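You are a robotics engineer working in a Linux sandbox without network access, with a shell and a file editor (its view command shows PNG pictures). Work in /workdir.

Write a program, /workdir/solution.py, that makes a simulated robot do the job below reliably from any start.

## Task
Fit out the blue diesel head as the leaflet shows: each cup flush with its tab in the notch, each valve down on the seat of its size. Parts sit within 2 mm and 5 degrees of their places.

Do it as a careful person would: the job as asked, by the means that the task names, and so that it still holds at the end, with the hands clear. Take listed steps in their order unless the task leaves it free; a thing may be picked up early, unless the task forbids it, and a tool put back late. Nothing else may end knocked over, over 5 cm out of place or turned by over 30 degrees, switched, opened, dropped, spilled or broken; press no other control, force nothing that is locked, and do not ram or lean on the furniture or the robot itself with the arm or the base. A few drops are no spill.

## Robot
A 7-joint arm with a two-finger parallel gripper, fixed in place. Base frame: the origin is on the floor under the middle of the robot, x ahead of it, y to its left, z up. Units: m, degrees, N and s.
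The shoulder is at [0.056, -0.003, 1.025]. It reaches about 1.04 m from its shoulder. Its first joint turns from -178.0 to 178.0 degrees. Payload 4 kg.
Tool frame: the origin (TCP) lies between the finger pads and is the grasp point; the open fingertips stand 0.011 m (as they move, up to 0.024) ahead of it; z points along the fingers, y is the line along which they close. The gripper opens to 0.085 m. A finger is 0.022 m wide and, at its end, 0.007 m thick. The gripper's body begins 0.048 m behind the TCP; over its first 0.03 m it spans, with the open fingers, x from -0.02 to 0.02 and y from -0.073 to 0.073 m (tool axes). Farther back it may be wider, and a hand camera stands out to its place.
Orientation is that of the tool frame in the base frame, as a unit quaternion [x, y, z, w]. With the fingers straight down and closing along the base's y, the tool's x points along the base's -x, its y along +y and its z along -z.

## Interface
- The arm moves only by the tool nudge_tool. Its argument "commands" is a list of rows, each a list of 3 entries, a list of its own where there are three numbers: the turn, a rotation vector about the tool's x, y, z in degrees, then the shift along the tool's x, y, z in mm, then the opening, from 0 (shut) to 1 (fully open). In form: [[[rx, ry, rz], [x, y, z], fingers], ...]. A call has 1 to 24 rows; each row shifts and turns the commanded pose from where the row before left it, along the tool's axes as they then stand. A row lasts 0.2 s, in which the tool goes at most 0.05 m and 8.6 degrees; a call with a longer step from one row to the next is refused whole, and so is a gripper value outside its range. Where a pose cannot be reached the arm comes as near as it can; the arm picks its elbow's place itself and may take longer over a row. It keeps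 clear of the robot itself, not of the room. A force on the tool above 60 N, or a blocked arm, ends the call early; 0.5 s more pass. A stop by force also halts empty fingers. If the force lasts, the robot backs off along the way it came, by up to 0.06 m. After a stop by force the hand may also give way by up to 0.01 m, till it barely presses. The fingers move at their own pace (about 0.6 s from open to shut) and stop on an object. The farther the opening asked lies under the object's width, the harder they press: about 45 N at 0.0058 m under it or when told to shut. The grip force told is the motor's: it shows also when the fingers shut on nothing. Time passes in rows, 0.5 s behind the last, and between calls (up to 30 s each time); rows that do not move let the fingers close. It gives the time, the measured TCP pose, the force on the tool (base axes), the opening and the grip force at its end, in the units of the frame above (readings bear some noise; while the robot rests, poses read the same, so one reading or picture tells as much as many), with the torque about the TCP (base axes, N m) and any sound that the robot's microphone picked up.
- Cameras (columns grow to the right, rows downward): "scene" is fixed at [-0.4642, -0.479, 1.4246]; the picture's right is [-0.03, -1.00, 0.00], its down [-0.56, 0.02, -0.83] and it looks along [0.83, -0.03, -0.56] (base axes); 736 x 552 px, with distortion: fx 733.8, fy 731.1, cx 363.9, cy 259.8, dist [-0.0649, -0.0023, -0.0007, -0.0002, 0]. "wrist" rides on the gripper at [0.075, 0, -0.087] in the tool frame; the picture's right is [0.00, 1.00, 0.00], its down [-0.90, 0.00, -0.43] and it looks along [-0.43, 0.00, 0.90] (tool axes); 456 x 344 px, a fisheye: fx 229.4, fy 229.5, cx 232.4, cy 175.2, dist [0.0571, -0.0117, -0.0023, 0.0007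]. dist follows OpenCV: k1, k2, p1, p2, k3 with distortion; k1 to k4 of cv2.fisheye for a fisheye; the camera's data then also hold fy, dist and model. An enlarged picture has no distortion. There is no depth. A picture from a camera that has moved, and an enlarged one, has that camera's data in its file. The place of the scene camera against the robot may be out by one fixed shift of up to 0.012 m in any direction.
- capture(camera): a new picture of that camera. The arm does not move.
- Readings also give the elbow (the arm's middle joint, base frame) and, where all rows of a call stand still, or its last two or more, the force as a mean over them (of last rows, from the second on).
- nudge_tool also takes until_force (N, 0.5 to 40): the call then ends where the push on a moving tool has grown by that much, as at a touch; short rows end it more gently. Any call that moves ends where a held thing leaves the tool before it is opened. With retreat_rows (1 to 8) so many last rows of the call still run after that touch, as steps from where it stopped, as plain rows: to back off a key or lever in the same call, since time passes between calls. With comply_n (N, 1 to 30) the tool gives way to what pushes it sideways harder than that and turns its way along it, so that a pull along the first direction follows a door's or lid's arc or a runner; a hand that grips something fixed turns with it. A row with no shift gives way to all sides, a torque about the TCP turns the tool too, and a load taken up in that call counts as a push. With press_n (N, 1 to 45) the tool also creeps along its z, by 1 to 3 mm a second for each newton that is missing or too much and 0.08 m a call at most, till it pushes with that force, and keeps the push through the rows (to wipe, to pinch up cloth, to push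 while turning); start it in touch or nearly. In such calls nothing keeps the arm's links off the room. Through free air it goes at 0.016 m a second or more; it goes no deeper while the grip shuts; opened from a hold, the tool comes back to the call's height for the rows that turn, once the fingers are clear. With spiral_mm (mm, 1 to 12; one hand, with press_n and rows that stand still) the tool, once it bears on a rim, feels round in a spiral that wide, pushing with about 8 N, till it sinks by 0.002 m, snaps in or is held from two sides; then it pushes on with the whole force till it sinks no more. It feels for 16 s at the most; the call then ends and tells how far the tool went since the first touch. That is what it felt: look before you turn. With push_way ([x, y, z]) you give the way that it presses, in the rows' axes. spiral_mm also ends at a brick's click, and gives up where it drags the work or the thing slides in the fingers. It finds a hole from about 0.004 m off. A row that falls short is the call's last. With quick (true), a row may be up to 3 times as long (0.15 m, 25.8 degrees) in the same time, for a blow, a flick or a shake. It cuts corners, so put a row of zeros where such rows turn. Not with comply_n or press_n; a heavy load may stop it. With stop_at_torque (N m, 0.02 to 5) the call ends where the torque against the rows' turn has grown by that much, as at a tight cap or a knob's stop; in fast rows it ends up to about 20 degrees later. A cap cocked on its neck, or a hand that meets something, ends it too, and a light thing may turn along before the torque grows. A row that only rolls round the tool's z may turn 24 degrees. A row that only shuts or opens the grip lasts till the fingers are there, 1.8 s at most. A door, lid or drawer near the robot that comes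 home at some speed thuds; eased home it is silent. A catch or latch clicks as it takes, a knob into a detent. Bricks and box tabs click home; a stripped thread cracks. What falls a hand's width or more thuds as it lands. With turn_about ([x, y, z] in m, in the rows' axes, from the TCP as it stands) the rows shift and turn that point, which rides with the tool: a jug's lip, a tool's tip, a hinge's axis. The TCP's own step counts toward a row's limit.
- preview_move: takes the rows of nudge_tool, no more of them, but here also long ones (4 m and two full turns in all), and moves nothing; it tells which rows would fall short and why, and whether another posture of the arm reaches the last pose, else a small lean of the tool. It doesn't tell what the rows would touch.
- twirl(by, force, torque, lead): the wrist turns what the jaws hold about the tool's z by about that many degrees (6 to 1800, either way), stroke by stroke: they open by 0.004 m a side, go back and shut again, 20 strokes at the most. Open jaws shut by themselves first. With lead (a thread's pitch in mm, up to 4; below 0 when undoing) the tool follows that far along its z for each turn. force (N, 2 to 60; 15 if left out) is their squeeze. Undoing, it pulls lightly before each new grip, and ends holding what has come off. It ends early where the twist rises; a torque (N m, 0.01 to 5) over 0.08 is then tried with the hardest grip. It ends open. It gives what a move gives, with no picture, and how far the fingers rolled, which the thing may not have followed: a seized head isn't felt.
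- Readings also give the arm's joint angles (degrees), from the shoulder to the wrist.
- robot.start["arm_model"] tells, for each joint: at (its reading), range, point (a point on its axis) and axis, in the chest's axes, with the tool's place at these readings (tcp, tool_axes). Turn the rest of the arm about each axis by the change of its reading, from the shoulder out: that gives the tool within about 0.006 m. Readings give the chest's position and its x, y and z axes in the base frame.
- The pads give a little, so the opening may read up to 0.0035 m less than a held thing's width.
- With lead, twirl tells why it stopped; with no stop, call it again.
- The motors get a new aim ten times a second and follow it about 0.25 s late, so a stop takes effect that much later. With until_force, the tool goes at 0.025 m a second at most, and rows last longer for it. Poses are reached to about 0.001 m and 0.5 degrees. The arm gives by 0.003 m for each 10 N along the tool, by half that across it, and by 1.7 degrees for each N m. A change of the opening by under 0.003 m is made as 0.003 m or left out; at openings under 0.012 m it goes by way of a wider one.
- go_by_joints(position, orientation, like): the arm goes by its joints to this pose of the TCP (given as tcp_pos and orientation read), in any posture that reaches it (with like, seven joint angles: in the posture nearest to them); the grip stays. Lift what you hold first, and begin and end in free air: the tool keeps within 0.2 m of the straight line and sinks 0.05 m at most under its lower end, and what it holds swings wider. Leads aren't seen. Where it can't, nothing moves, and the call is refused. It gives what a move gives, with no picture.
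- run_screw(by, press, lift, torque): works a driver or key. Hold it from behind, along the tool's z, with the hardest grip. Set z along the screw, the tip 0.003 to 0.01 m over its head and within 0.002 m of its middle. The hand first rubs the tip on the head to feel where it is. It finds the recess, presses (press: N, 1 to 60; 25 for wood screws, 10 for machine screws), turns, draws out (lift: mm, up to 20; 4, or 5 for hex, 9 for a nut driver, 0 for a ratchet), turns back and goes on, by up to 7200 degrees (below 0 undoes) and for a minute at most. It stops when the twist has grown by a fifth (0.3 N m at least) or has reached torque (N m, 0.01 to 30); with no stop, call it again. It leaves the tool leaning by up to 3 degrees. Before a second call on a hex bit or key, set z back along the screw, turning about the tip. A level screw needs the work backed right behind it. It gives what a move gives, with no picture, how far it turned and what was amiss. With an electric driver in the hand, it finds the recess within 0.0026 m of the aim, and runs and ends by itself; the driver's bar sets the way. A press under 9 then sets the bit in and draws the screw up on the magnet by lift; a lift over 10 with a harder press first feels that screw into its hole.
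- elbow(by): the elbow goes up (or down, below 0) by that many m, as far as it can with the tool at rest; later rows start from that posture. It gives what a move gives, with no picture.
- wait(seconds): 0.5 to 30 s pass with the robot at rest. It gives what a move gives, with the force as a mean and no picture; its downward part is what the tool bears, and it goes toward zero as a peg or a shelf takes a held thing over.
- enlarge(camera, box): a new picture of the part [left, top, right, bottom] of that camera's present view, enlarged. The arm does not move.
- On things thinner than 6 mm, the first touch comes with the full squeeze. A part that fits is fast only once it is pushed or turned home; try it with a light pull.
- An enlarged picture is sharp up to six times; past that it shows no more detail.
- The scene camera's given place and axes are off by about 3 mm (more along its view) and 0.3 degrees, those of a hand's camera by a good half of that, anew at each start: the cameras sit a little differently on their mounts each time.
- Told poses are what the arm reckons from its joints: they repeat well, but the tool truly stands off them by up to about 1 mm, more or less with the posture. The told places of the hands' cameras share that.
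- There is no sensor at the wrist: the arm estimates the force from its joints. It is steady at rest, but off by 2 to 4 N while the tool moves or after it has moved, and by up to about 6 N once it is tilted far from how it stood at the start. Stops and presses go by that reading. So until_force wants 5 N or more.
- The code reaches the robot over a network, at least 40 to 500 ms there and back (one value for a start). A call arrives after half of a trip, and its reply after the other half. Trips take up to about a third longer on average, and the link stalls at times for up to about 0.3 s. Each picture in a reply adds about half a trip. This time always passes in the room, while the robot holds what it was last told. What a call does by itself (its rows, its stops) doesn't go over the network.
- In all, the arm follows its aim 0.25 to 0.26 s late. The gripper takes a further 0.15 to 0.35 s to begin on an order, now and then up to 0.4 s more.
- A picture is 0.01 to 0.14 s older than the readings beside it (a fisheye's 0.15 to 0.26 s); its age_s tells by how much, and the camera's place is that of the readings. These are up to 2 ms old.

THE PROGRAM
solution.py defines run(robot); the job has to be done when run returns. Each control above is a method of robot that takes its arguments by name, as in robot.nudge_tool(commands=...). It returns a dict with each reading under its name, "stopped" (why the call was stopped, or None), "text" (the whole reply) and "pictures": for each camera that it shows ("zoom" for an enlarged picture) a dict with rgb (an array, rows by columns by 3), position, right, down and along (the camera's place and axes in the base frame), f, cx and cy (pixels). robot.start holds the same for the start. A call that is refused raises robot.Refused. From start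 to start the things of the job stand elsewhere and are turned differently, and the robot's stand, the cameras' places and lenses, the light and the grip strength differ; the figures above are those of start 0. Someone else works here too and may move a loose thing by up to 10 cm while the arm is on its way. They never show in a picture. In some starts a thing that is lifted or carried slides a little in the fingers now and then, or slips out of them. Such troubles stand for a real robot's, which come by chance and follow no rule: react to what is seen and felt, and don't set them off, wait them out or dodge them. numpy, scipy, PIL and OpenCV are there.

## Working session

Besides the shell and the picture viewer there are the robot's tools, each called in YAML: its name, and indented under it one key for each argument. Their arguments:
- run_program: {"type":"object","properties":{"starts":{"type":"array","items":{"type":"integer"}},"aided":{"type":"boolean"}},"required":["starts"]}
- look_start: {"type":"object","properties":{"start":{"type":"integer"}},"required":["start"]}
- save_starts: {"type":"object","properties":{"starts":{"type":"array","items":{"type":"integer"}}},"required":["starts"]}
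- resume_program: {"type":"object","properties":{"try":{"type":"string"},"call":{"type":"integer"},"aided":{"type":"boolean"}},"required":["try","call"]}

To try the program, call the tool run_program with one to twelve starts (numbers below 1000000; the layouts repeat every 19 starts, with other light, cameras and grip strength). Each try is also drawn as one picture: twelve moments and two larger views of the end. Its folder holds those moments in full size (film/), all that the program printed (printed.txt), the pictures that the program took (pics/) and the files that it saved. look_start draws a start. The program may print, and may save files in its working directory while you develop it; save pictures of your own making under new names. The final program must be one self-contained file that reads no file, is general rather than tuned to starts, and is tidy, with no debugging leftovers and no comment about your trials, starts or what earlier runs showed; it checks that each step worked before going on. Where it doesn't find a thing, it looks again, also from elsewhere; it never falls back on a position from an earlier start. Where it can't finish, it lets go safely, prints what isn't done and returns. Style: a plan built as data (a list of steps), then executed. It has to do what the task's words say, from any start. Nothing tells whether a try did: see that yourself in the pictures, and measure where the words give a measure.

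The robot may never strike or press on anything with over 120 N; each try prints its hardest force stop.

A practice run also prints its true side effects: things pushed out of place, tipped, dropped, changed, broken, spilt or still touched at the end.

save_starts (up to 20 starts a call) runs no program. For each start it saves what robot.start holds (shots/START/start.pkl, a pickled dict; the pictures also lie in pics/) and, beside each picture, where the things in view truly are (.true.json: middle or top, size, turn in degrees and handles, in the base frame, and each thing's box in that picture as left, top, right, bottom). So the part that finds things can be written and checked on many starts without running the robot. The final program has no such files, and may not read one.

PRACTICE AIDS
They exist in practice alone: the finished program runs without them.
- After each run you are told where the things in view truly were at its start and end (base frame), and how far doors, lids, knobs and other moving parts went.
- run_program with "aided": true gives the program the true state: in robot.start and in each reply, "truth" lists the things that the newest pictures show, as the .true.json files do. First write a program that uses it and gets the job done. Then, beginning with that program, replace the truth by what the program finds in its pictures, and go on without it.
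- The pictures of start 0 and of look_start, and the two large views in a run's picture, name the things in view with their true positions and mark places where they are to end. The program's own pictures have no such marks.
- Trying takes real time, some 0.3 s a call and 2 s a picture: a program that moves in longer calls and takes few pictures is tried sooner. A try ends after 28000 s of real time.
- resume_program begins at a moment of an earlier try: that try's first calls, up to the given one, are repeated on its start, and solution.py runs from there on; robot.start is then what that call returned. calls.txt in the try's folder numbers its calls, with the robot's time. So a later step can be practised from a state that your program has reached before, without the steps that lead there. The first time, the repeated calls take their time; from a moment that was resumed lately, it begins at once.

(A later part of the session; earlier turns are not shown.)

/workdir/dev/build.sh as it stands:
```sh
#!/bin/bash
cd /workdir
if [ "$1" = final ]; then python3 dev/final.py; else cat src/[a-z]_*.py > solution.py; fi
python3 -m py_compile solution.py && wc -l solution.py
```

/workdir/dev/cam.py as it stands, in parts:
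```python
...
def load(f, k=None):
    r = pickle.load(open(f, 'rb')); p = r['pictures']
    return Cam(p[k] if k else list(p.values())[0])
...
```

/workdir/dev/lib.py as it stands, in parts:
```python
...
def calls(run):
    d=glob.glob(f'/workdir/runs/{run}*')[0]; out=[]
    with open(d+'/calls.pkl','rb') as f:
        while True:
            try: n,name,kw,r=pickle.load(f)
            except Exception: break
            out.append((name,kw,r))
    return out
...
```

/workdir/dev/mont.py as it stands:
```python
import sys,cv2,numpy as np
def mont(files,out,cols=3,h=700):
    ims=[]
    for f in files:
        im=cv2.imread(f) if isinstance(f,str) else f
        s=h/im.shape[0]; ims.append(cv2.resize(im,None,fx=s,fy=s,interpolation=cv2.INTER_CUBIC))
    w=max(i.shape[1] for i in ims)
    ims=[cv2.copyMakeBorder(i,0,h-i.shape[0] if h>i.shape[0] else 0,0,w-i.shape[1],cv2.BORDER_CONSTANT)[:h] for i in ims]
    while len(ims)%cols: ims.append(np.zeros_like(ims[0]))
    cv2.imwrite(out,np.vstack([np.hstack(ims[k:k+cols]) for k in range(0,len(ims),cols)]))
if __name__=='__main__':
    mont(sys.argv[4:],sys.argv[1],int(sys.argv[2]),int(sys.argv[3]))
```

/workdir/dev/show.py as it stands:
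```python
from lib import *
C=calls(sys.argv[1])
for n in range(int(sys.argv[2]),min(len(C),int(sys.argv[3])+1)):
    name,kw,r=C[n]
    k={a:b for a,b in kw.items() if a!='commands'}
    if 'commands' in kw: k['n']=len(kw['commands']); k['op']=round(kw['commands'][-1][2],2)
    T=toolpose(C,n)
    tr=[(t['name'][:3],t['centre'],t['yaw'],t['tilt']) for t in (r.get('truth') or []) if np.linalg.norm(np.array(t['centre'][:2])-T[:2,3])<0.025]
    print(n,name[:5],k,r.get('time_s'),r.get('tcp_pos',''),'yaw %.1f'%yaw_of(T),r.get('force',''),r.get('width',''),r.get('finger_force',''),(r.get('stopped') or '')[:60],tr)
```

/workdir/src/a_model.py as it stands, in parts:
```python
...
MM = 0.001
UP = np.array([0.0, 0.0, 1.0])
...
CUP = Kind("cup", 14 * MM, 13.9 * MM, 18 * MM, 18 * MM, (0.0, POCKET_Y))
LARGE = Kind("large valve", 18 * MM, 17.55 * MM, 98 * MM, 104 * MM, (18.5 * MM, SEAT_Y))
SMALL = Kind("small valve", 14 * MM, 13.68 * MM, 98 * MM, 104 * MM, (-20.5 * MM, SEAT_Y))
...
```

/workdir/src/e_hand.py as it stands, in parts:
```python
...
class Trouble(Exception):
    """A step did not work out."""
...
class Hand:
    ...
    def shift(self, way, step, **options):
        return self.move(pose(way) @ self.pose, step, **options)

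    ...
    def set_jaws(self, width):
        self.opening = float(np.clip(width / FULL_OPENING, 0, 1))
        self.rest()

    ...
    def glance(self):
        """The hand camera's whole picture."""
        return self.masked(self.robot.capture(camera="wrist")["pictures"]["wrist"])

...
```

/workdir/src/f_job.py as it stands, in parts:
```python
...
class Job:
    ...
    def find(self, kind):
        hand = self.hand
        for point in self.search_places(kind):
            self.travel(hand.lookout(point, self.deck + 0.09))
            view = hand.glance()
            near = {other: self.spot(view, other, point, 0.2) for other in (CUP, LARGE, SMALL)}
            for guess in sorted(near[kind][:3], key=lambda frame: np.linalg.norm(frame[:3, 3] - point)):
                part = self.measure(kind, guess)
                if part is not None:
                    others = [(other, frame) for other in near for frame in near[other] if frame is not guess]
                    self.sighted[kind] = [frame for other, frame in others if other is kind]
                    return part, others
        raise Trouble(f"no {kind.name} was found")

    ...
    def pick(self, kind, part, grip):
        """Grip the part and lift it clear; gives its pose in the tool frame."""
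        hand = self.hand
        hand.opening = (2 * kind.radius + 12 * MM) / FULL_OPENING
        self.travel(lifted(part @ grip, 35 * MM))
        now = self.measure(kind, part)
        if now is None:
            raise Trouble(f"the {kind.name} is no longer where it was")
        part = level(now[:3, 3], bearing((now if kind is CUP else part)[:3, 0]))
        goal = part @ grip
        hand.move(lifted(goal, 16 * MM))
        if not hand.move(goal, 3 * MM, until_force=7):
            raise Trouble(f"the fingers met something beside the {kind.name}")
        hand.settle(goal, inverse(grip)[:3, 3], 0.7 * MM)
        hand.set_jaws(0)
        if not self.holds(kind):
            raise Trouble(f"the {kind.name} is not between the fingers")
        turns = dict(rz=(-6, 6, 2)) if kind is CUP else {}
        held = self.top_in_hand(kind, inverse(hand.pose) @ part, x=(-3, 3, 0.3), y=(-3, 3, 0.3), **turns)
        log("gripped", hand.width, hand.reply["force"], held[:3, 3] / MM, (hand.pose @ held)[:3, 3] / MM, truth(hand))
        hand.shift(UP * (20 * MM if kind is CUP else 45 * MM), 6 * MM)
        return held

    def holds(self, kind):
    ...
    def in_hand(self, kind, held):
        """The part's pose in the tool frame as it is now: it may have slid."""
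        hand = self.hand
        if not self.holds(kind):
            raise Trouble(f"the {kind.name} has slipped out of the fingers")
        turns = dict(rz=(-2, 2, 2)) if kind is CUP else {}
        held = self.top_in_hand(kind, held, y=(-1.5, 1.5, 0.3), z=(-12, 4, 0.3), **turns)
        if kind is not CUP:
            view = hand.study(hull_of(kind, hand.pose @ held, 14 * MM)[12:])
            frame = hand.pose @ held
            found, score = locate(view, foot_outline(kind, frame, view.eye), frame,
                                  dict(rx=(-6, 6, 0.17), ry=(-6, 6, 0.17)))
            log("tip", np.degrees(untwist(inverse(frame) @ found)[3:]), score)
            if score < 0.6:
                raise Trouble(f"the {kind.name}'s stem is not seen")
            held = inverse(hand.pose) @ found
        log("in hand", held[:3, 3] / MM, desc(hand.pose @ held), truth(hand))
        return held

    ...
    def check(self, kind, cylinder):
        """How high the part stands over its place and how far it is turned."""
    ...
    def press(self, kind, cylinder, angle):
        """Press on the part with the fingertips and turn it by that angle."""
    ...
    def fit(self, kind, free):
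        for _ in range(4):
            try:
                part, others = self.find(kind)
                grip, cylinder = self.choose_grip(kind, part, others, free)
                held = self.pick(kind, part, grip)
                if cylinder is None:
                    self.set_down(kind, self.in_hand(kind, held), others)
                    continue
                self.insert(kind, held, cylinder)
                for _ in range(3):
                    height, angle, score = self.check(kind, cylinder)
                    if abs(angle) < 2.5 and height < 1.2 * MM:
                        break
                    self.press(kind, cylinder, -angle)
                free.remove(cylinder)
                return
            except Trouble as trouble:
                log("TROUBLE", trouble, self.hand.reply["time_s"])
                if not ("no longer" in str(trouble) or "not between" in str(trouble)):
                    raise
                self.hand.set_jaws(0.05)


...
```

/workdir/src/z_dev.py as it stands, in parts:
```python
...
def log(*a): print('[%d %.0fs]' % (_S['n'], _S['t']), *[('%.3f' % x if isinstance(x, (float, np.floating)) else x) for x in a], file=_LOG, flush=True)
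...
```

```bash
cd /workdir && python3 - <<'E'
import json,glob
d=json.load(open(glob.glob('shots/0/pics/*scene*.true.json')[0]))
for t in d['things']:
    if 'valve' not in t['name'] or 'block' in t['name']: print(t)
print([k for k in d])
E
cat runs/013_start0/printed.txt; ls runs/013_start0; head -c 1500 runs/013_start0/calls.txt
```

```text
{'name': 'precombustion cup', 'centre': [0.206, -0.569, 0.749], 'size': [0.028, 0.032, 0.018], 'yaw': -86.0, 'tilt': 0, 'foot_top_z': [0.74, 0.758], 'box': [408, 393, 430, 417]}
{'name': 'precombustion cup', 'centre': [0.156, -0.616, 0.749], 'size': [0.028, 0.032, 0.018], 'yaw': -154.0, 'tilt': 0, 'foot_top_z': [0.74, 0.758], 'box': [449, 420, 475, 447]}
{'name': 'precombustion cup', 'centre': [0.136, -0.787, 0.749], 'size': [0.028, 0.032, 0.018], 'yaw': -68.0, 'tilt': 0, 'foot_top_z': [0.74, 0.758], 'box': [589, 428, 615, 455]}
{'name': 'valve block', 'centre': [0.311, -0.426, 0.76], 'size': [0.17, 0.096, 0.04], 'yaw': -139.0, 'tilt': 0, 'foot_top_z': [0.74, 0.78], 'box': [245, 298, 377, 407]}
['time_s', 'things']
calls.pkl
calls.txt
film
film.png
log.txt
pics
printed.txt
solution.py
1 9.9 s nudge_tool
2 10.2 s capture
3 11.9 s nudge_tool
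4 12.0 s enlarge
5 15.1 s nudge_tool
6 15.2 s enlarge
7 18.2 s nudge_tool
8 18.4 s enlarge
9 21.5 s nudge_tool
10 21.6 s enlarge
11 25.1 s nudge_tool
12 25.2 s enlarge
13 27.6 s nudge_tool
14 29.2 s nudge_tool
15 32.9 s nudge_tool
16 34.3 s nudge_tool
17 37.5 s nudge_tool
18 37.5 s capture
19 38.8 s enlarge
20 44.5 s nudge_tool
21 45.5 s nudge_tool
22 45.6 s enlarge
23 46.9 s nudge_tool
24 48.9 s nudge_tool
25 50.1 s nudge_tool
26 50.2 s enlarge
27 52.0 s nudge_tool
28 52.1 s enlarge
29 57.8 s nudge_tool
30 58.6 s nudge_tool
31 60.1 s nudge_tool
32 61.3 s nudge_tool
33 62.9 s nudge_tool
34 67.1 s nudge_tool
35 67.2 s capture
36 68.5 s enlarge
37 72.5 s nudge_tool
38 72.6 s enlarge
39 73.9 s nudge_tool
40 75.9 s nudge_tool
41 76.9 s nudge_tool
42 78.1 s nudge_tool
43 78.2 s enlarge
44 80.0 s nudge_tool
45 83.6 s nudge_tool
46 83.7 s enlarge
47 84.0 s enlarge
48 85.3 s nudge_tool
49 86.3 s nudge_tool
50 87.3 s nudge_tool
51 90.7 s nudge_tool
52 92.2 s nudge_tool
53 93.4 s nudge_tool
54 95.3 s nudge_tool
55 95.3 s enlarge
56 95.5 s enlarge
57 97.6 s nudge_tool
58 97.7 s capture
59 99.0 s enlarge
60 101.8 s nudge_tool
61 101.9 s enlarge
62 103.2 s nudge_tool
63 105.2 s nudge_tool
64 106.4 s nudge_tool
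65 106.5 s enlarge
66 108.3 s nudge_tool
67 111.7 s nudge_tool
68 111.8 s enlarge
69 112.1 s enlarge
70 113.3 s nudge_tool
71 114.3 s nudge_tool
72 115.3 s nudge_tool
73 116.3 s nudge_tool
74 117.3 s nudge_tool
75 120.1 s nudge
```

```bash
cd /workdir/dev && grep -l "left the" ../runs/*/log.txt; grep -h -B3 -A3 "left the" ../runs/008_start0/log.txt | cut -c1-200; python3 - <<'E'
from lib import *
for run in ('006_start0','008_start0','013_start7'):
    C=calls(run)
    for n,(name,kw,r) in enumerate(C):
        if 'left the' in (r.get('stopped') or ''):
            print(run,n)
            for m in range(n-4,n+1):
                x=C[m][2]; print('   ',m,C[m][0],x.get('time_s'),x.get('tcp_pos'),x.get('width'),(x.get('stopped') or '')[:30], len(C[m][1].get('commands',[])))
E
```

```text
../runs/012_start3/log.txt
../runs/013_start7/log.txt
006_start0 113
    109 nudge_tool 167.8 [0.327, -0.4457, 0.8591] 0.0477  2
    110 nudge_tool 168.8 [0.3258, -0.4466, 0.8591] 0.0477  2
    111 nudge_tool 169.8 [0.3265, -0.4455, 0.8592] 0.0477  2
    112 nudge_tool 171.0 [0.3261, -0.4454, 0.8588] 0.0347  1
    113 nudge_tool 172.4 [0.3263, -0.4462, 0.8867] 0.0 stopped in row 6: the held thi 9
008_start0 28
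    24 nudge_tool 50.3 [0.14, -0.7829, 0.7736] 0.04  7
    25 nudge_tool 51.3 [0.139, -0.7824, 0.7732] 0.04  2
    26 nudge_tool 52.7 [0.1391, -0.7825, 0.7734] 0.0276  1
    27 nudge_tool 54.3 [0.1388, -0.7823, 0.7932] 0.0276  5
    28 nudge_tool 55.9 [0.1386, -0.7701, 0.8783] 0.0 stopped in row 5: the held thi 18
013_start7 241
    237 nudge_tool 361.4 [0.2937, -0.4912, 0.8703] 0.0408  2
    238 nudge_tool 363.4 [0.2945, -0.4899, 0.8547] 0.0408  7
    239 nudge_tool 364.8 [0.2945, -0.4899, 0.8549] 0.0272  1
    240 enlarge None None None  0
    241 nudge_tool 366.6 [0.2945, -0.4899, 0.8843] 0.0 stopped in row 6: the held thi 9grep: ../runs/008_start0/log.txt: No such file or directory
```

```bash
cd /workdir/dev && grep -h -B3 -A3 "left the" ../runs/012_start3/log.txt | cut -c1-200; python3 show.py 008_start0 26 32 | cut -c1-220; cat ../runs/008_start0/calls.txt | sed -n 26,30p; python3 - <<'E'
from lib import *
C=calls('008_start0'); print(np.round([r[1] for r in C[28][1]['commands']][:8],1)); print(C[28][2]['text'][:900])
E
```

```text
[19 216s] head here [ 0.16 -0.19  0.25] [ 323.52 -621.49  855.05] yaw 45.02 tilt 0.03 0.947
[20 216s] check cup 2 [ 0.15 -0.31  0.01] 2.624 0.982 TRUE [0.362, -0.545, 0.846] yaw -133.0 tilt 0 top 0.855
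[20 216s] RESULT twist gap4 5.239 2.624
[24 226s] NOTE nudge_tool ['stopped in row 3: the held thing left the tool; the commanded pose is now the measured one']
[25 226s] head here [-0.09 -0.36  0.25] [ 323.27 -621.66  855.05] yaw 45.00 tilt 0.04 0.967
[26 226s] check cup 2 [-0.01 -0.01  0.01] -2.258 0.569 TRUE [0.362, -0.545, 0.846] yaw -136.0 tilt 0 top 0.855
[26 226s] RESULT twist gap4 2.624 -2.258
26 nudge {'n': 1, 'op': 0.0} 52.7 [0.1391, -0.7825, 0.7734] yaw 238.5 [-1.8, -1.2, 1.7] 0.0276 45.1  [('pre', [0.136, -0.787, 0.749], -68.0, 0)]
27 nudge {'n': 5, 'op': 0.0} 54.3 [0.1388, -0.7823, 0.7932] yaw 238.5 [-1.8, 1.0, -1.9] 0.0276 44.8  [('pre', [0.136, -0.786, 0.769], -68.0, 0)]
28 nudge {'n': 18, 'op': 0.0} 55.9 [0.1386, -0.7701, 0.8783] yaw 238.5 [-1.4, 0.0, -0.1] 0.0 35.9 stopped in row 5: the held thing left the tool; the commande []
29 captu {'camera': 'wrist'} None  yaw 238.5     []
30 captu {'camera': 'scene'} None  yaw 238.5     []
31 nudge {'n': 20, 'op': 0.0} 60.9 [0.3251, -0.6055, 0.9748] yaw 151.1 [0.2, 0.1, 0.9] 0.0 35.9  []
32 captu {'camera': 'wrist'} None  yaw 151.1     []
26 52.7 s nudge_tool
27 54.3 s nudge_tool
28 55.9 s nudge_tool
29 56.0 s capture
30 56.2 s capture
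[[  3.1   1.6 -19. ]
 [  3.1   1.6 -19. ]
 [  3.1   1.6 -19. ]
 [  3.1   1.6 -19. ]
 [  3.1   1.6 -19. ]
 [  3.1   1.6 -19. ]
 [-22.   -6.3  -6.2]
 [-22.6  -3.6  -6.4]]
time_s: 55.9
tcp_pos: [0.1386, -0.7701, 0.8783]
orientation: [-0.484, 0.864, -0.068, -0.119]
force: [-1.4, 0.0, -0.1]
wrist_torque: [-0.11, -0.3, 0.11]
width: 0.0
finger_force: 35.9
joint angles: [-78.0, 69.3, 14.5, 20.2, -3.6, 78.7, -39.5]
elbow: [0.1369, -0.387, 1.172]
joints allow a turn about the tool's z of: [140.0, -220.0]
chest position: [-0.0, -0.0001, 1.0247]
chest axes: [[1.0, 0.0, 0.0], [0.0, 1.0, 0.0], [0.0, 0.0, 1.0]]
stopped in row 5: the held thing left the tool; the commanded pose is now the measured one
```

```bash
cd /workdir && mkdir -p bak && cp -r src bak/src_013 && python3 - <<'E'
import re
p='src/f_job.py'; s=open(p).read()
s=s.replace('''        hand.shift(UP * (20 * MM if kind is CUP else 45 * MM), 6 * MM)
        return held
''','''        if not hand.shift(UP * (20 * MM if kind is CUP else 45 * MM), 6 * MM):
            raise Trouble(f"the {kind.name} did not come up with the fingers")
        return held
''')
s=s.replace("z=(-12, 4, 0.3), **turns","z=(-18, 4, 0.3), **turns")
s=s.replace('''                    others = [(other, frame) for other in near for frame in near[other] if frame is not guess]
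''','''                    others = [(other, frame) for other in near for frame in near[other] if frame is not guess]
                    others += [(other, frame) for other in (LARGE, SMALL) for frame in self.sighted[other][:3]
                               if kind is CUP]
''')
s=s.replace('''                for _ in range(3):
                    height, angle, score = self.check(kind, cylinder)
                    if abs(angle) < 2.5 and height < 1.2 * MM:
                        break
                    self.press(kind, cylinder, -angle)
''','''                for _ in range(6):
                    height, angle, score = self.check(kind, cylinder)
                    if abs(angle) < 3.2 and height < 1.2 * MM:
                        break
                    self.press(kind, cylinder, -angle)
''')
s=s.replace('''                if not ("no longer" in str(trouble) or "not between" in str(trouble)):
                    raise
                self.hand.set_jaws(0.05)
''','''                if self.hand.opening == 0 and self.hand.width > 5 * MM and "not between" not in str(trouble):
                    raise
                self.hand.set_jaws(0.05)
                self.hand.glance()
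                log("! after", [(t['name'][:7], t['centre'], t['tilt']) for t in self.robot.capture(camera="scene").get("truth") or [] if kind.name[:5] in t['name'] or kind is CUP and 'cup' in t['name']])
        raise Trouble("gave up")
''')
open(p,'w').write(s)
E
dev/build.sh
```

```text
1061 solution.py
```

run_program:
  starts: [8,9,10,11,12,13,14,15,16,17,18,19]
  aided: true

```text
start 8: the program ran to its end; ended at 381 s after 261 calls; force stops 0; side effects: none; picture: runs/014_start8/film.png
truly, at the start (base frame, m): large intake valve middle [0.345, -0.441, 0.795], turned -128.0 degrees; small exhaust valve middle [0.379, -0.398, 0.795], turned -128.0 degrees; precombustion cup middle [0.236, -0.555, 0.749], turned -111.0 degrees; large intake valve middle [0.337, -0.364, 0.795], turned -128.0 degrees; small exhaust valve middle [0.311, -0.484, 0.795], turned -128.0 degrees; precombustion cup middle [0.15, -0.613, 0.749], turned -170.0 degrees; large intake valve middle [0.269, -0.45, 0.795], turned -128.0 degrees; small exhaust valve middle [0.303, -0.407, 0.795], turned -128.0 degrees; precombustion cup middle [0.068, -0.705, 0.749], turned -96.0 degrees; valve block middle [0.324, -0.424, 0.76], turned -128.0 degrees
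truly, at the end (base frame, m): large intake valve middle [0.347, -0.618, 0.806], turned -167.0 degrees; small exhaust valve middle [0.263, -0.702, 0.806], turned -152.0 degrees; precombustion cup middle [0.361, -0.545, 0.846], turned -132.0 degrees; large intake valve middle [0.291, -0.674, 0.806], turned -173.0 degrees; small exhaust valve middle [0.32, -0.645, 0.806], turned -149.0 degrees; precombustion cup middle [0.305, -0.602, 0.846], turned -135.0 degrees; large intake valve middle [0.404, -0.561, 0.806], turned -166.0 degrees; small exhaust valve middle [0.376, -0.589, 0.806], turned -135.0 degrees; precombustion cup middle [0.248, -0.659, 0.846], turned -133.0 degrees; leaflet middle [0.447, -0.763, 0.873], turned -136.0 degrees; valve block middle [0.324, -0.424, 0.76], turned -128.0 degrees; new gear middle [0.066, -0.903, 0.778], turned -135.0 degrees

start 9: the program ran to its end; ended at 432 s after 274 calls; force stops 0; side effects: none; picture: runs/014_start9/film.png
truly, at the start (base frame, m): large intake valve middle [0.318, -0.448, 0.795], turned -134.0 degrees; small exhaust valve middle [0.356, -0.409, 0.795], turned -134.0 degrees; precombustion cup middle [0.184, -0.517, 0.749], turned -77.0 degrees; large intake valve middle [0.318, -0.371, 0.795], turned -134.0 degrees; small exhaust valve middle [0.28, -0.488, 0.795], turned -134.0 degrees; precombustion cup middle [0.224, -0.557, 0.749], turned -136.0 degrees; large intake valve middle [0.241, -0.45, 0.795], turned -134.0 degrees; small exhaust valve middle [0.279, -0.411, 0.795], turned -134.0 degrees; precombustion cup middle [0.106, -0.696, 0.749], turned -93.0 degrees; valve block middle [0.299, -0.429, 0.76], turned -134.0 degrees
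truly, at the end (base frame, m): large intake valve middle [0.403, -0.561, 0.806], turned -150.0 degrees; small exhaust valve middle [0.319, -0.645, 0.806], turned -149.0 degrees; precombustion cup middle [0.361, -0.545, 0.846], turned -132.0 degrees; large intake valve middle [0.29, -0.674, 0.806], turned 179.0 degrees; small exhaust valve middle [0.376, -0.589, 0.806], turned -140.0 degrees; precombustion cup middle [0.248, -0.658, 0.846], turned -135.0 degrees; large intake valve middle [0.347, -0.618, 0.806], turned 179.0 degrees; small exhaust valve middle [0.263, -0.702, 0.806], turned -147.0 degrees; precombustion cup middle [0.305, -0.602, 0.846], turned -135.0 degrees; leaflet middle [0.476, -0.73, 0.873], turned -138.0 degrees; valve block middle [0.299, -0.429, 0.76], turned -134.0 degrees; new gear middle [0.066, -0.903, 0.778], turned -135.0 degrees

start 10: the program ran to its end; ended at 111 s after 86 calls; force stops 0; side effects: none; picture: runs/014_start10/film.png
truly, at the start (base frame, m): large intake valve middle [0.303, -0.478, 0.795], turned -144.0 degrees; small exhaust valve middle [0.347, -0.445, 0.795], turned -144.0 degrees; precombustion cup middle [0.161, -0.555, 0.749], turned -105.0 degrees; large intake valve middle [0.315, -0.402, 0.795], turned -144.0 degrees; small exhaust valve middle [0.259, -0.511, 0.795], turned -144.0 degrees; precombustion cup middle [0.122, -0.593, 0.749], turned -152.0 degrees; large intake valve middle [0.227, -0.467, 0.795], turned -144.0 degrees; small exhaust valve middle [0.271, -0.435, 0.795], turned -144.0 degrees; precombustion cup middle [0.073, -0.638, 0.749], turned -44.0 degrees
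truly, at the end (base frame, m): large intake valve middle [0.303, -0.478, 0.795], turned -144.0 degrees; small exhaust valve middle [0.347, -0.445, 0.795], turned -144.0 degrees; precombustion cup middle [0.305, -0.602, 0.846], turned -135.0 degrees; large intake valve middle [0.315, -0.402, 0.795], turned -144.0 degrees; small exhaust valve middle [0.259, -0.511, 0.795], turned -144.0 degrees; precombustion cup middle [0.122, -0.593, 0.749], turned -152.0 degrees; large intake valve middle [0.227, -0.467, 0.795], turned -144.0 degrees; small exhaust valve middle [0.271, -0.435, 0.795], turned -144.0 degrees; precombustion cup middle [0.073, -0.638, 0.749], turned -44.0 degrees; valve block middle [0.287, -0.456, 0.76], turned -144.0 degrees; stubby screwdriver middle [-0.074, -0.81, 0.756], turned -127.0 degrees; new gear middle [0.066, -0.903, 0.778], turned -135.0 degrees; leaflet middle [0.448, -0.752, 0.873], turned -133.0 degrees; screw block middle [-0.014, -0.87, 0.747], turned -135.0 degrees; gear block middle [0.043, -0.926, 0.755], turned -135.0 degrees; new gear middle [0.019, -0.95, 0.778], turned -135.0 degrees

start 11: the program ran to its end; ended at 114 s after 83 calls; force stops 0; side effects: none; picture: runs/014_start11/film.png
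truly, at the start (base frame, m): large intake valve middle [0.324, -0.453, 0.795], turned -144.0 degrees; small exhaust valve middle [0.368, -0.421, 0.795], turned -144.0 degrees; precombustion cup middle [0.218, -0.576, 0.749], turned -99.0 degrees; large intake valve middle [0.336, -0.377, 0.795], turned -144.0 degrees; small exhaust valve middle [0.28, -0.486, 0.795], turned -144.0 degrees; precombustion cup middle [0.143, -0.56, 0.749], turned -134.0 degrees; large intake valve middle [0.248, -0.442, 0.795], turned -144.0 degrees; small exhaust valve middle [0.292, -0.41, 0.795], turned -144.0 degrees; precombustion cup middle [0.109, -0.692, 0.749], turned -98.0 degrees; stubby screwdriver middle [-0.074, -0.81, 0.756], turned -127.0 degrees
truly, at the end (base frame, m): large intake valve middle [0.324, -0.453, 0.795], turned -144.0 degrees; small exhaust valve middle [0.368, -0.421, 0.795], turned -144.0 degrees; precombustion cup middle [0.218, -0.576, 0.749], turned -99.0 degrees; large intake valve middle [0.336, -0.377, 0.795], turned -144.0 degrees; small exhaust valve middle [0.28, -0.486, 0.795], turned -144.0 degrees; precombustion cup middle [0.143, -0.56, 0.749], turned -134.0 degrees; large intake valve middle [0.248, -0.442, 0.795], turned -144.0 degrees; small exhaust valve middle [0.292, -0.41, 0.795], turned -144.0 degrees; precombustion cup middle [0.248, -0.658, 0.846], turned -133.0 degrees; valve block middle [0.308, -0.432, 0.76], turned -144.0 degrees; leaflet middle [0.467, -0.743, 0.873], turned -135.0 degrees; stubby screwdriver middle [-0.074, -0.81, 0.756], turned -127.0 degrees; new gear middle [0.066, -0.903, 0.778], turned -135.0 degrees; screw block middle [-0.014, -0.87, 0.747], turned -135.0 degrees; gear block middle [0.043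, -0.926, 0.755], turned -135.0 degrees; new gear middle [0.019, -0.95, 0.778], turned -135.0 degrees

start 12: the program ran to its end; ended at 214 s after 115 calls; force stops 0; side effects: diesel cup is still touched; picture: runs/014_start12/film.png
truly, at the start (base frame, m): large intake valve middle [0.32, -0.445, 0.795], turned -141.0 degrees; small exhaust valve middle [0.363, -0.41, 0.795], turned -141.0 degrees; precombustion cup middle [0.148, -0.719, 0.749], turned -120.0 degrees; large intake valve middle [0.329, -0.368, 0.795], turned -141.0 degrees; small exhaust valve middle [0.277, -0.479, 0.795], turned -141.0 degrees; precombustion cup middle [0.247, -0.551, 0.749], turned -166.0 degrees; large intake valve middle [0.243, -0.437, 0.795], turned -141.0 degrees; small exhaust valve middle [0.286, -0.403, 0.795], turned -141.0 degrees; precombustion cup middle [0.151, -0.605, 0.749], turned -107.0 degrees
truly, at the end (base frame, m): large intake valve middle [0.32, -0.445, 0.795], turned -141.0 degrees; small exhaust valve middle [0.363, -0.41, 0.795], turned -141.0 degrees; precombustion cup middle [0.237, -0.658, 0.864], turned 85.0 degrees; large intake valve middle [0.329, -0.368, 0.795], turned -141.0 degrees; small exhaust valve middle [0.277, -0.479, 0.795], turned -141.0 degrees; precombustion cup middle [0.247, -0.551, 0.749], turned -166.0 degrees; large intake valve middle [0.243, -0.437, 0.795], turned -141.0 degrees; small exhaust valve middle [0.286, -0.403, 0.795], turned -141.0 degrees; precombustion cup middle [0.361, -0.545, 0.846], turned -134.0 degrees; leaflet middle [0.449, -0.754, 0.873], turned -133.0 degrees; valve block middle [0.303, -0.424, 0.76], turned -141.0 degrees; new gear middle [0.066, -0.903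, 0.778], turned -135.0 degrees; gear block middle [0.043, -0.926, 0.755], turned -135.0 degrees; screw block middle [-0.014, -0.87, 0.747], turned -135.0 degrees; stubby screwdriver middle [-0.074, -0.81, 0.756], turned -127.0 degrees; new gear middle [0.019, -0.95, 0.778], turned -135.0 degrees

start 13: the program ran to its end; ended at 379 s after 255 calls; force stops 0; side effects: none; picture: runs/014_start13/film.png
truly, at the start (base frame, m): large intake valve middle [0.331, -0.463, 0.795], turned -153.0 degrees; small exhaust valve middle [0.38, -0.438, 0.795], turned -153.0 degrees; precombustion cup middle [0.198, -0.569, 0.749], turned -88.0 degrees; large intake valve middle [0.355, -0.39, 0.795], turned -153.0 degrees; small exhaust valve middle [0.283, -0.488, 0.795], turned -153.0 degrees; precombustion cup middle [0.149, -0.629, 0.749], turned -175.0 degrees; large intake valve middle [0.258, -0.44, 0.795], turned -153.0 degrees; small exhaust valve middle [0.307, -0.415, 0.795], turned -153.0 degrees; precombustion cup middle [0.116, -0.768, 0.749], turned -43.0 degrees; valve block middle [0.319, -0.439, 0.76], turned -153.0 degrees
truly, at the end (base frame, m): large intake valve middle [0.347, -0.618, 0.806], turned -176.0 degrees; small exhaust valve middle [0.376, -0.589, 0.806], turned -167.0 degrees; precombustion cup middle [0.361, -0.545, 0.846], turned -134.0 degrees; large intake valve middle [0.29, -0.674, 0.806], turned 180.0 degrees; small exhaust valve middle [0.319, -0.645, 0.806], turned -153.0 degrees; precombustion cup middle [0.248, -0.658, 0.846], turned -135.0 degrees; large intake valve middle [0.403, -0.561, 0.806], turned -150.0 degrees; small exhaust valve middle [0.263, -0.702, 0.806], turned -180.0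 degrees; precombustion cup middle [0.305, -0.602, 0.846], turned -136.0 degrees; leaflet middle [0.458, -0.744, 0.873], turned -135.0 degrees; valve block middle [0.319, -0.439, 0.76], turned -153.0 degrees; new gear middle [0.066, -0.903, 0.778], turned -135.0 degrees

start 14: the program ran to its end; ended at 163 s after 87 calls; force stops 0; side effects: none; picture: runs/014_start14/film.png
truly, at the start (base frame, m): large intake valve middle [0.36, -0.433, 0.795], turned -134.0 degrees; small exhaust valve middle [0.398, -0.393, 0.795], turned -134.0 degrees; precombustion cup middle [0.229, -0.549, 0.749], turned -112.0 degrees; large intake valve middle [0.36, -0.355, 0.795], turned -134.0 degrees; small exhaust valve middle [0.321, -0.472, 0.795], turned -134.0 degrees; precombustion cup middle [0.127, -0.715, 0.749], turned 179.0 degrees; large intake valve middle [0.283, -0.434, 0.795], turned -134.0 degrees; small exhaust valve middle [0.321, -0.395, 0.795], turned -134.0 degrees; precombustion cup middle [0.133, -0.581, 0.749], turned -95.0 degrees
truly, at the end (base frame, m): large intake valve middle [0.36, -0.433, 0.795], turned -134.0 degrees; small exhaust valve middle [0.398, -0.393, 0.795], turned -134.0 degrees; precombustion cup middle [0.229, -0.549, 0.749], turned -112.0 degrees; large intake valve middle [0.36, -0.355, 0.795], turned -134.0 degrees; small exhaust valve middle [0.321, -0.472, 0.795], turned -134.0 degrees; precombustion cup middle [0.248, -0.658, 0.846], turned -135.0 degrees; large intake valve middle [0.283, -0.434, 0.795], turned -134.0 degrees; small exhaust valve middle [0.321, -0.395, 0.795], turned -134.0 degrees; precombustion cup middle [0.055, -0.622, 0.749], turned -91.0 degrees; valve block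 middle [0.34, -0.414, 0.76], turned -134.0 degrees; leaflet middle [0.476, -0.725, 0.873], turned -137.0 degrees; new gear middle [0.066, -0.903, 0.778], turned -135.0 degrees; stubby screwdriver middle [-0.074, -0.81, 0.756], turned -127.0 degrees

start 15: the program ran to its end; ended at 128 s after 92 calls; force stops 0; side effects: none; picture: runs/014_start15/film.png
truly, at the start (base frame, m): large intake valve middle [0.355, -0.451, 0.795], turned -136.0 degrees; small exhaust valve middle [0.395, -0.413, 0.795], turned -136.0 degrees; precombustion cup middle [0.253, -0.516, 0.749], turned -124.0 degrees; large intake valve middle [0.357, -0.374, 0.795], turned -136.0 degrees; small exhaust valve middle [0.315, -0.489, 0.795], turned -136.0 degrees; precombustion cup middle [0.152, -0.631, 0.749], turned -126.0 degrees; large intake valve middle [0.278, -0.45, 0.795], turned -136.0 degrees; small exhaust valve middle [0.318, -0.412, 0.795], turned -136.0 degrees; precombustion cup middle [0.177, -0.562, 0.749], turned -87.0 degrees
truly, at the end (base frame, m): large intake valve middle [0.355, -0.451, 0.795], turned -136.0 degrees; small exhaust valve middle [0.395, -0.413, 0.795], turned -136.0 degrees; precombustion cup middle [0.253, -0.516, 0.749], turned -124.0 degrees; large intake valve middle [0.357, -0.374, 0.795], turned -136.0 degrees; small exhaust valve middle [0.315, -0.489, 0.795], turned -136.0 degrees; precombustion cup middle [0.249, -0.658, 0.846], turned -138.0 degrees; large intake valve middle [0.278, -0.45, 0.795], turned -136.0 degrees; small exhaust valve middle [0.318, -0.412, 0.795], turned -136.0 degrees; precombustion cup middle [0.177, -0.562, 0.749], turned -87.0 degrees; valve block middle [0.336, -0.431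, 0.76], turned -136.0 degrees; leaflet middle [0.464, -0.736, 0.873], turned -135.0 degrees; new gear middle [0.066, -0.903, 0.778], turned -135.0 degrees; stubby screwdriver middle [-0.074, -0.81, 0.756], turned -127.0 degrees; screw block middle [-0.014, -0.87, 0.747], turned -135.0 degrees; gear block middle [0.043, -0.926, 0.755], turned -135.0 degrees; new gear middle [0.019, -0.95, 0.778], turned -135.0 degrees

start 16: the program ran to its end; ended at 125 s after 81 calls; force stops 0; side effects: none; picture: runs/014_start16/film.png
truly, at the start (base frame, m): large intake valve middle [0.357, -0.444, 0.795], turned -134.0 degrees; small exhaust valve middle [0.395, -0.404, 0.795], turned -134.0 degrees; precombustion cup middle [0.205, -0.534, 0.749], turned -114.0 degrees; large intake valve middle [0.356, -0.367, 0.795], turned -134.0 degrees; small exhaust valve middle [0.319, -0.484, 0.795], turned -134.0 degrees; precombustion cup middle [0.118, -0.609, 0.749], turned -130.0 degrees; large intake valve middle [0.28, -0.447, 0.795], turned -134.0 degrees; small exhaust valve middle [0.318, -0.407, 0.795], turned -134.0 degrees; precombustion cup middle [0.121, -0.788, 0.749], turned -65.0 degrees; valve block middle [0.337, -0.425, 0.76], turned -134.0 degrees
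truly, at the end (base frame, m): large intake valve middle [0.357, -0.444, 0.795], turned -134.0 degrees; small exhaust valve middle [0.395, -0.404, 0.795], turned -134.0 degrees; precombustion cup middle [0.205, -0.534, 0.749], turned -114.0 degrees; large intake valve middle [0.356, -0.367, 0.795], turned -134.0 degrees; small exhaust valve middle [0.319, -0.484, 0.795], turned -134.0 degrees; precombustion cup middle [0.118, -0.609, 0.749], turned -130.0 degrees; large intake valve middle [0.28, -0.447, 0.795], turned -134.0 degrees; small exhaust valve middle [0.318, -0.407, 0.795], turned -134.0 degrees; precombustion cup middle [0.305, -0.602, 0.846], turned -135.0 degrees; stubby screwdriver middle [-0.074, -0.81, 0.756], turned -127.0 degrees; screw block middle [-0.014, -0.87, 0.747], turned -135.0 degrees; new gear middle [0.066, -0.903, 0.778], turned -135.0 degrees; new gear middle [0.019, -0.95, 0.778], turned -135.0 degrees; gear block middle [0.043, -0.926, 0.755], turned -135.0 degrees; pump cover middle [-0.123, -1.028, 0.81], turned -135.0 degrees

start 17: the program ran to its end; ended at 166 s after 87 calls; force stops 0; side effects: none; picture: runs/014_start17/film.png
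truly, at the start (base frame, m): large intake valve middle [0.347, -0.45, 0.795], turned -144.0 degrees; small exhaust valve middle [0.391, -0.418, 0.795], turned -144.0 degrees; precombustion cup middle [0.199, -0.564, 0.749], turned -100.0 degrees; large intake valve middle [0.359, -0.374, 0.795], turned -144.0 degrees; small exhaust valve middle [0.303, -0.483, 0.795], turned -144.0 degrees; precombustion cup middle [0.189, -0.762, 0.749], turned -136.0 degrees; large intake valve middle [0.271, -0.44, 0.795], turned -144.0 degrees; small exhaust valve middle [0.315, -0.407, 0.795], turned -144.0 degrees; precombustion cup middle [0.077, -0.717, 0.749], turned -107.0 degrees; valve block middle [0.331, -0.429, 0.76], turned -144.0 degrees
truly, at the end (base frame, m): large intake valve middle [0.347, -0.45, 0.795], turned -144.0 degrees; small exhaust valve middle [0.391, -0.418, 0.795], turned -144.0 degrees; precombustion cup middle [0.248, -0.658, 0.846], turned -133.0 degrees; large intake valve middle [0.359, -0.374, 0.795], turned -144.0 degrees; small exhaust valve middle [0.303, -0.483, 0.795], turned -144.0 degrees; precombustion cup middle [0.189, -0.762, 0.749], turned -136.0 degrees; large intake valve middle [0.271, -0.44, 0.795], turned -144.0 degrees; small exhaust valve middle [0.315, -0.407, 0.795], turned -144.0 degrees; precombustion cup middle [0.1, -0.596, 0.755], turned 94.0 degrees; new gear middle [0.066, -0.903, 0.778], turned -135.0 degrees; leaflet middle [0.452, -0.758, 0.873], turned -134.0 degrees; gear block middle [0.043, -0.926, 0.755], turned -135.0 degrees; screw block middle [-0.014, -0.87, 0.747], turned -135.0 degrees; new gear middle [0.019, -0.95, 0.778], turned -135.0 degrees; stubby screwdriver middle [-0.074, -0.81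, 0.756], turned -127.0 degrees; valve block middle [0.331, -0.429, 0.76], turned -144.0 degrees

start 18: the program ran to its end; ended at 129 s after 89 calls; force stops 0; side effects: none; picture: runs/014_start18/film.png
truly, at the start (base frame, m): large intake valve middle [0.322, -0.462, 0.795], turned -141.0 degrees; small exhaust valve middle [0.365, -0.427, 0.795], turned -141.0 degrees; precombustion cup middle [0.194, -0.555, 0.749], turned -98.0 degrees; large intake valve middle [0.331, -0.385, 0.795], turned -141.0 degrees; small exhaust valve middle [0.279, -0.496, 0.795], turned -141.0 degrees; precombustion cup middle [0.153, -0.705, 0.749], turned -165.0 degrees; large intake valve middle [0.245, -0.454, 0.795], turned -141.0 degrees; small exhaust valve middle [0.288, -0.42, 0.795], turned -141.0 degrees; precombustion cup middle [0.072, -0.693, 0.749], turned -108.0 degrees; valve block middle [0.305, -0.441, 0.76], turned -141.0 degrees
truly, at the end (base frame, m): large intake valve middle [0.322, -0.462, 0.795], turned -141.0 degrees; small exhaust valve middle [0.365, -0.427, 0.795], turned -141.0 degrees; precombustion cup middle [0.194, -0.555, 0.749], turned -98.0 degrees; large intake valve middle [0.331, -0.385, 0.795], turned -141.0 degrees; small exhaust valve middle [0.279, -0.496, 0.795], turned -141.0 degrees; precombustion cup middle [0.153, -0.705, 0.749], turned -165.0 degrees; large intake valve middle [0.245, -0.454, 0.795], turned -141.0 degrees; small exhaust valve middle [0.288, -0.42, 0.795], turned -141.0 degrees; precombustion cup middle [0.249, -0.658, 0.846], turned -137.0 degrees; new gear middle [0.066, -0.903, 0.778], turned -135.0 degrees; screw block middle [-0.014, -0.87, 0.747], turned -135.0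 degrees; gear block middle [0.043, -0.926, 0.755], turned -135.0 degrees; leaflet middle [0.459, -0.754, 0.873], turned -134.0 degrees; stubby screwdriver middle [-0.074, -0.81, 0.756], turned -127.0 degrees; new gear middle [0.019, -0.95, 0.778], turned -135.0 degrees; valve block middle [0.305, -0.441, 0.76], turned -141.0 degrees

start 19: the program ran to its end; ended at 442 s after 288 calls; force stops 0; side effects: none; picture: runs/014_start19/film.png
truly, at the start (base frame, m): large intake valve middle [0.329, -0.446, 0.795], turned -139.0 degrees; small exhaust valve middle [0.371, -0.41, 0.795], turned -139.0 degrees; precombustion cup middle [0.206, -0.569, 0.749], turned -86.0 degrees; large intake valve middle [0.335, -0.369, 0.795], turned -139.0 degrees; small exhaust valve middle [0.287, -0.482, 0.795], turned -139.0 degrees; precombustion cup middle [0.156, -0.616, 0.749], turned -154.0 degrees; large intake valve middle [0.252, -0.441, 0.795], turned -139.0 degrees; small exhaust valve middle [0.294, -0.405, 0.795], turned -139.0 degrees; precombustion cup middle [0.136, -0.787, 0.749], turned -68.0 degrees; valve block middle [0.311, -0.426, 0.76], turned -139.0 degrees
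truly, at the end (base frame, m): large intake valve middle [0.347, -0.618, 0.806], turned 179.0 degrees; small exhaust valve middle [0.319, -0.645, 0.806], turned -159.0 degrees; precombustion cup middle [0.361, -0.545, 0.846], turned -135.0 degrees; large intake valve middle [0.29, -0.674, 0.806], turned -176.0 degrees; small exhaust valve middle [0.376, -0.589, 0.806], turned -123.0 degrees; precombustion cup middle [0.248, -0.658, 0.846], turned -133.0 degrees; large intake valve middle [0.403, -0.561, 0.806], turned -180.0 degrees; small exhaust valve middle [0.263, -0.702, 0.806], turned -150.0 degrees; precombustion cup middle [0.305, -0.602, 0.846], turned -132.0 degrees; leaflet middle [0.46, -0.75, 0.873], turned -137.0 degrees; valve block middle [0.311, -0.426, 0.76], turned -139.0 degrees; new gear middle [0.066, -0.903, 0.778], turned -135.0 degrees
```

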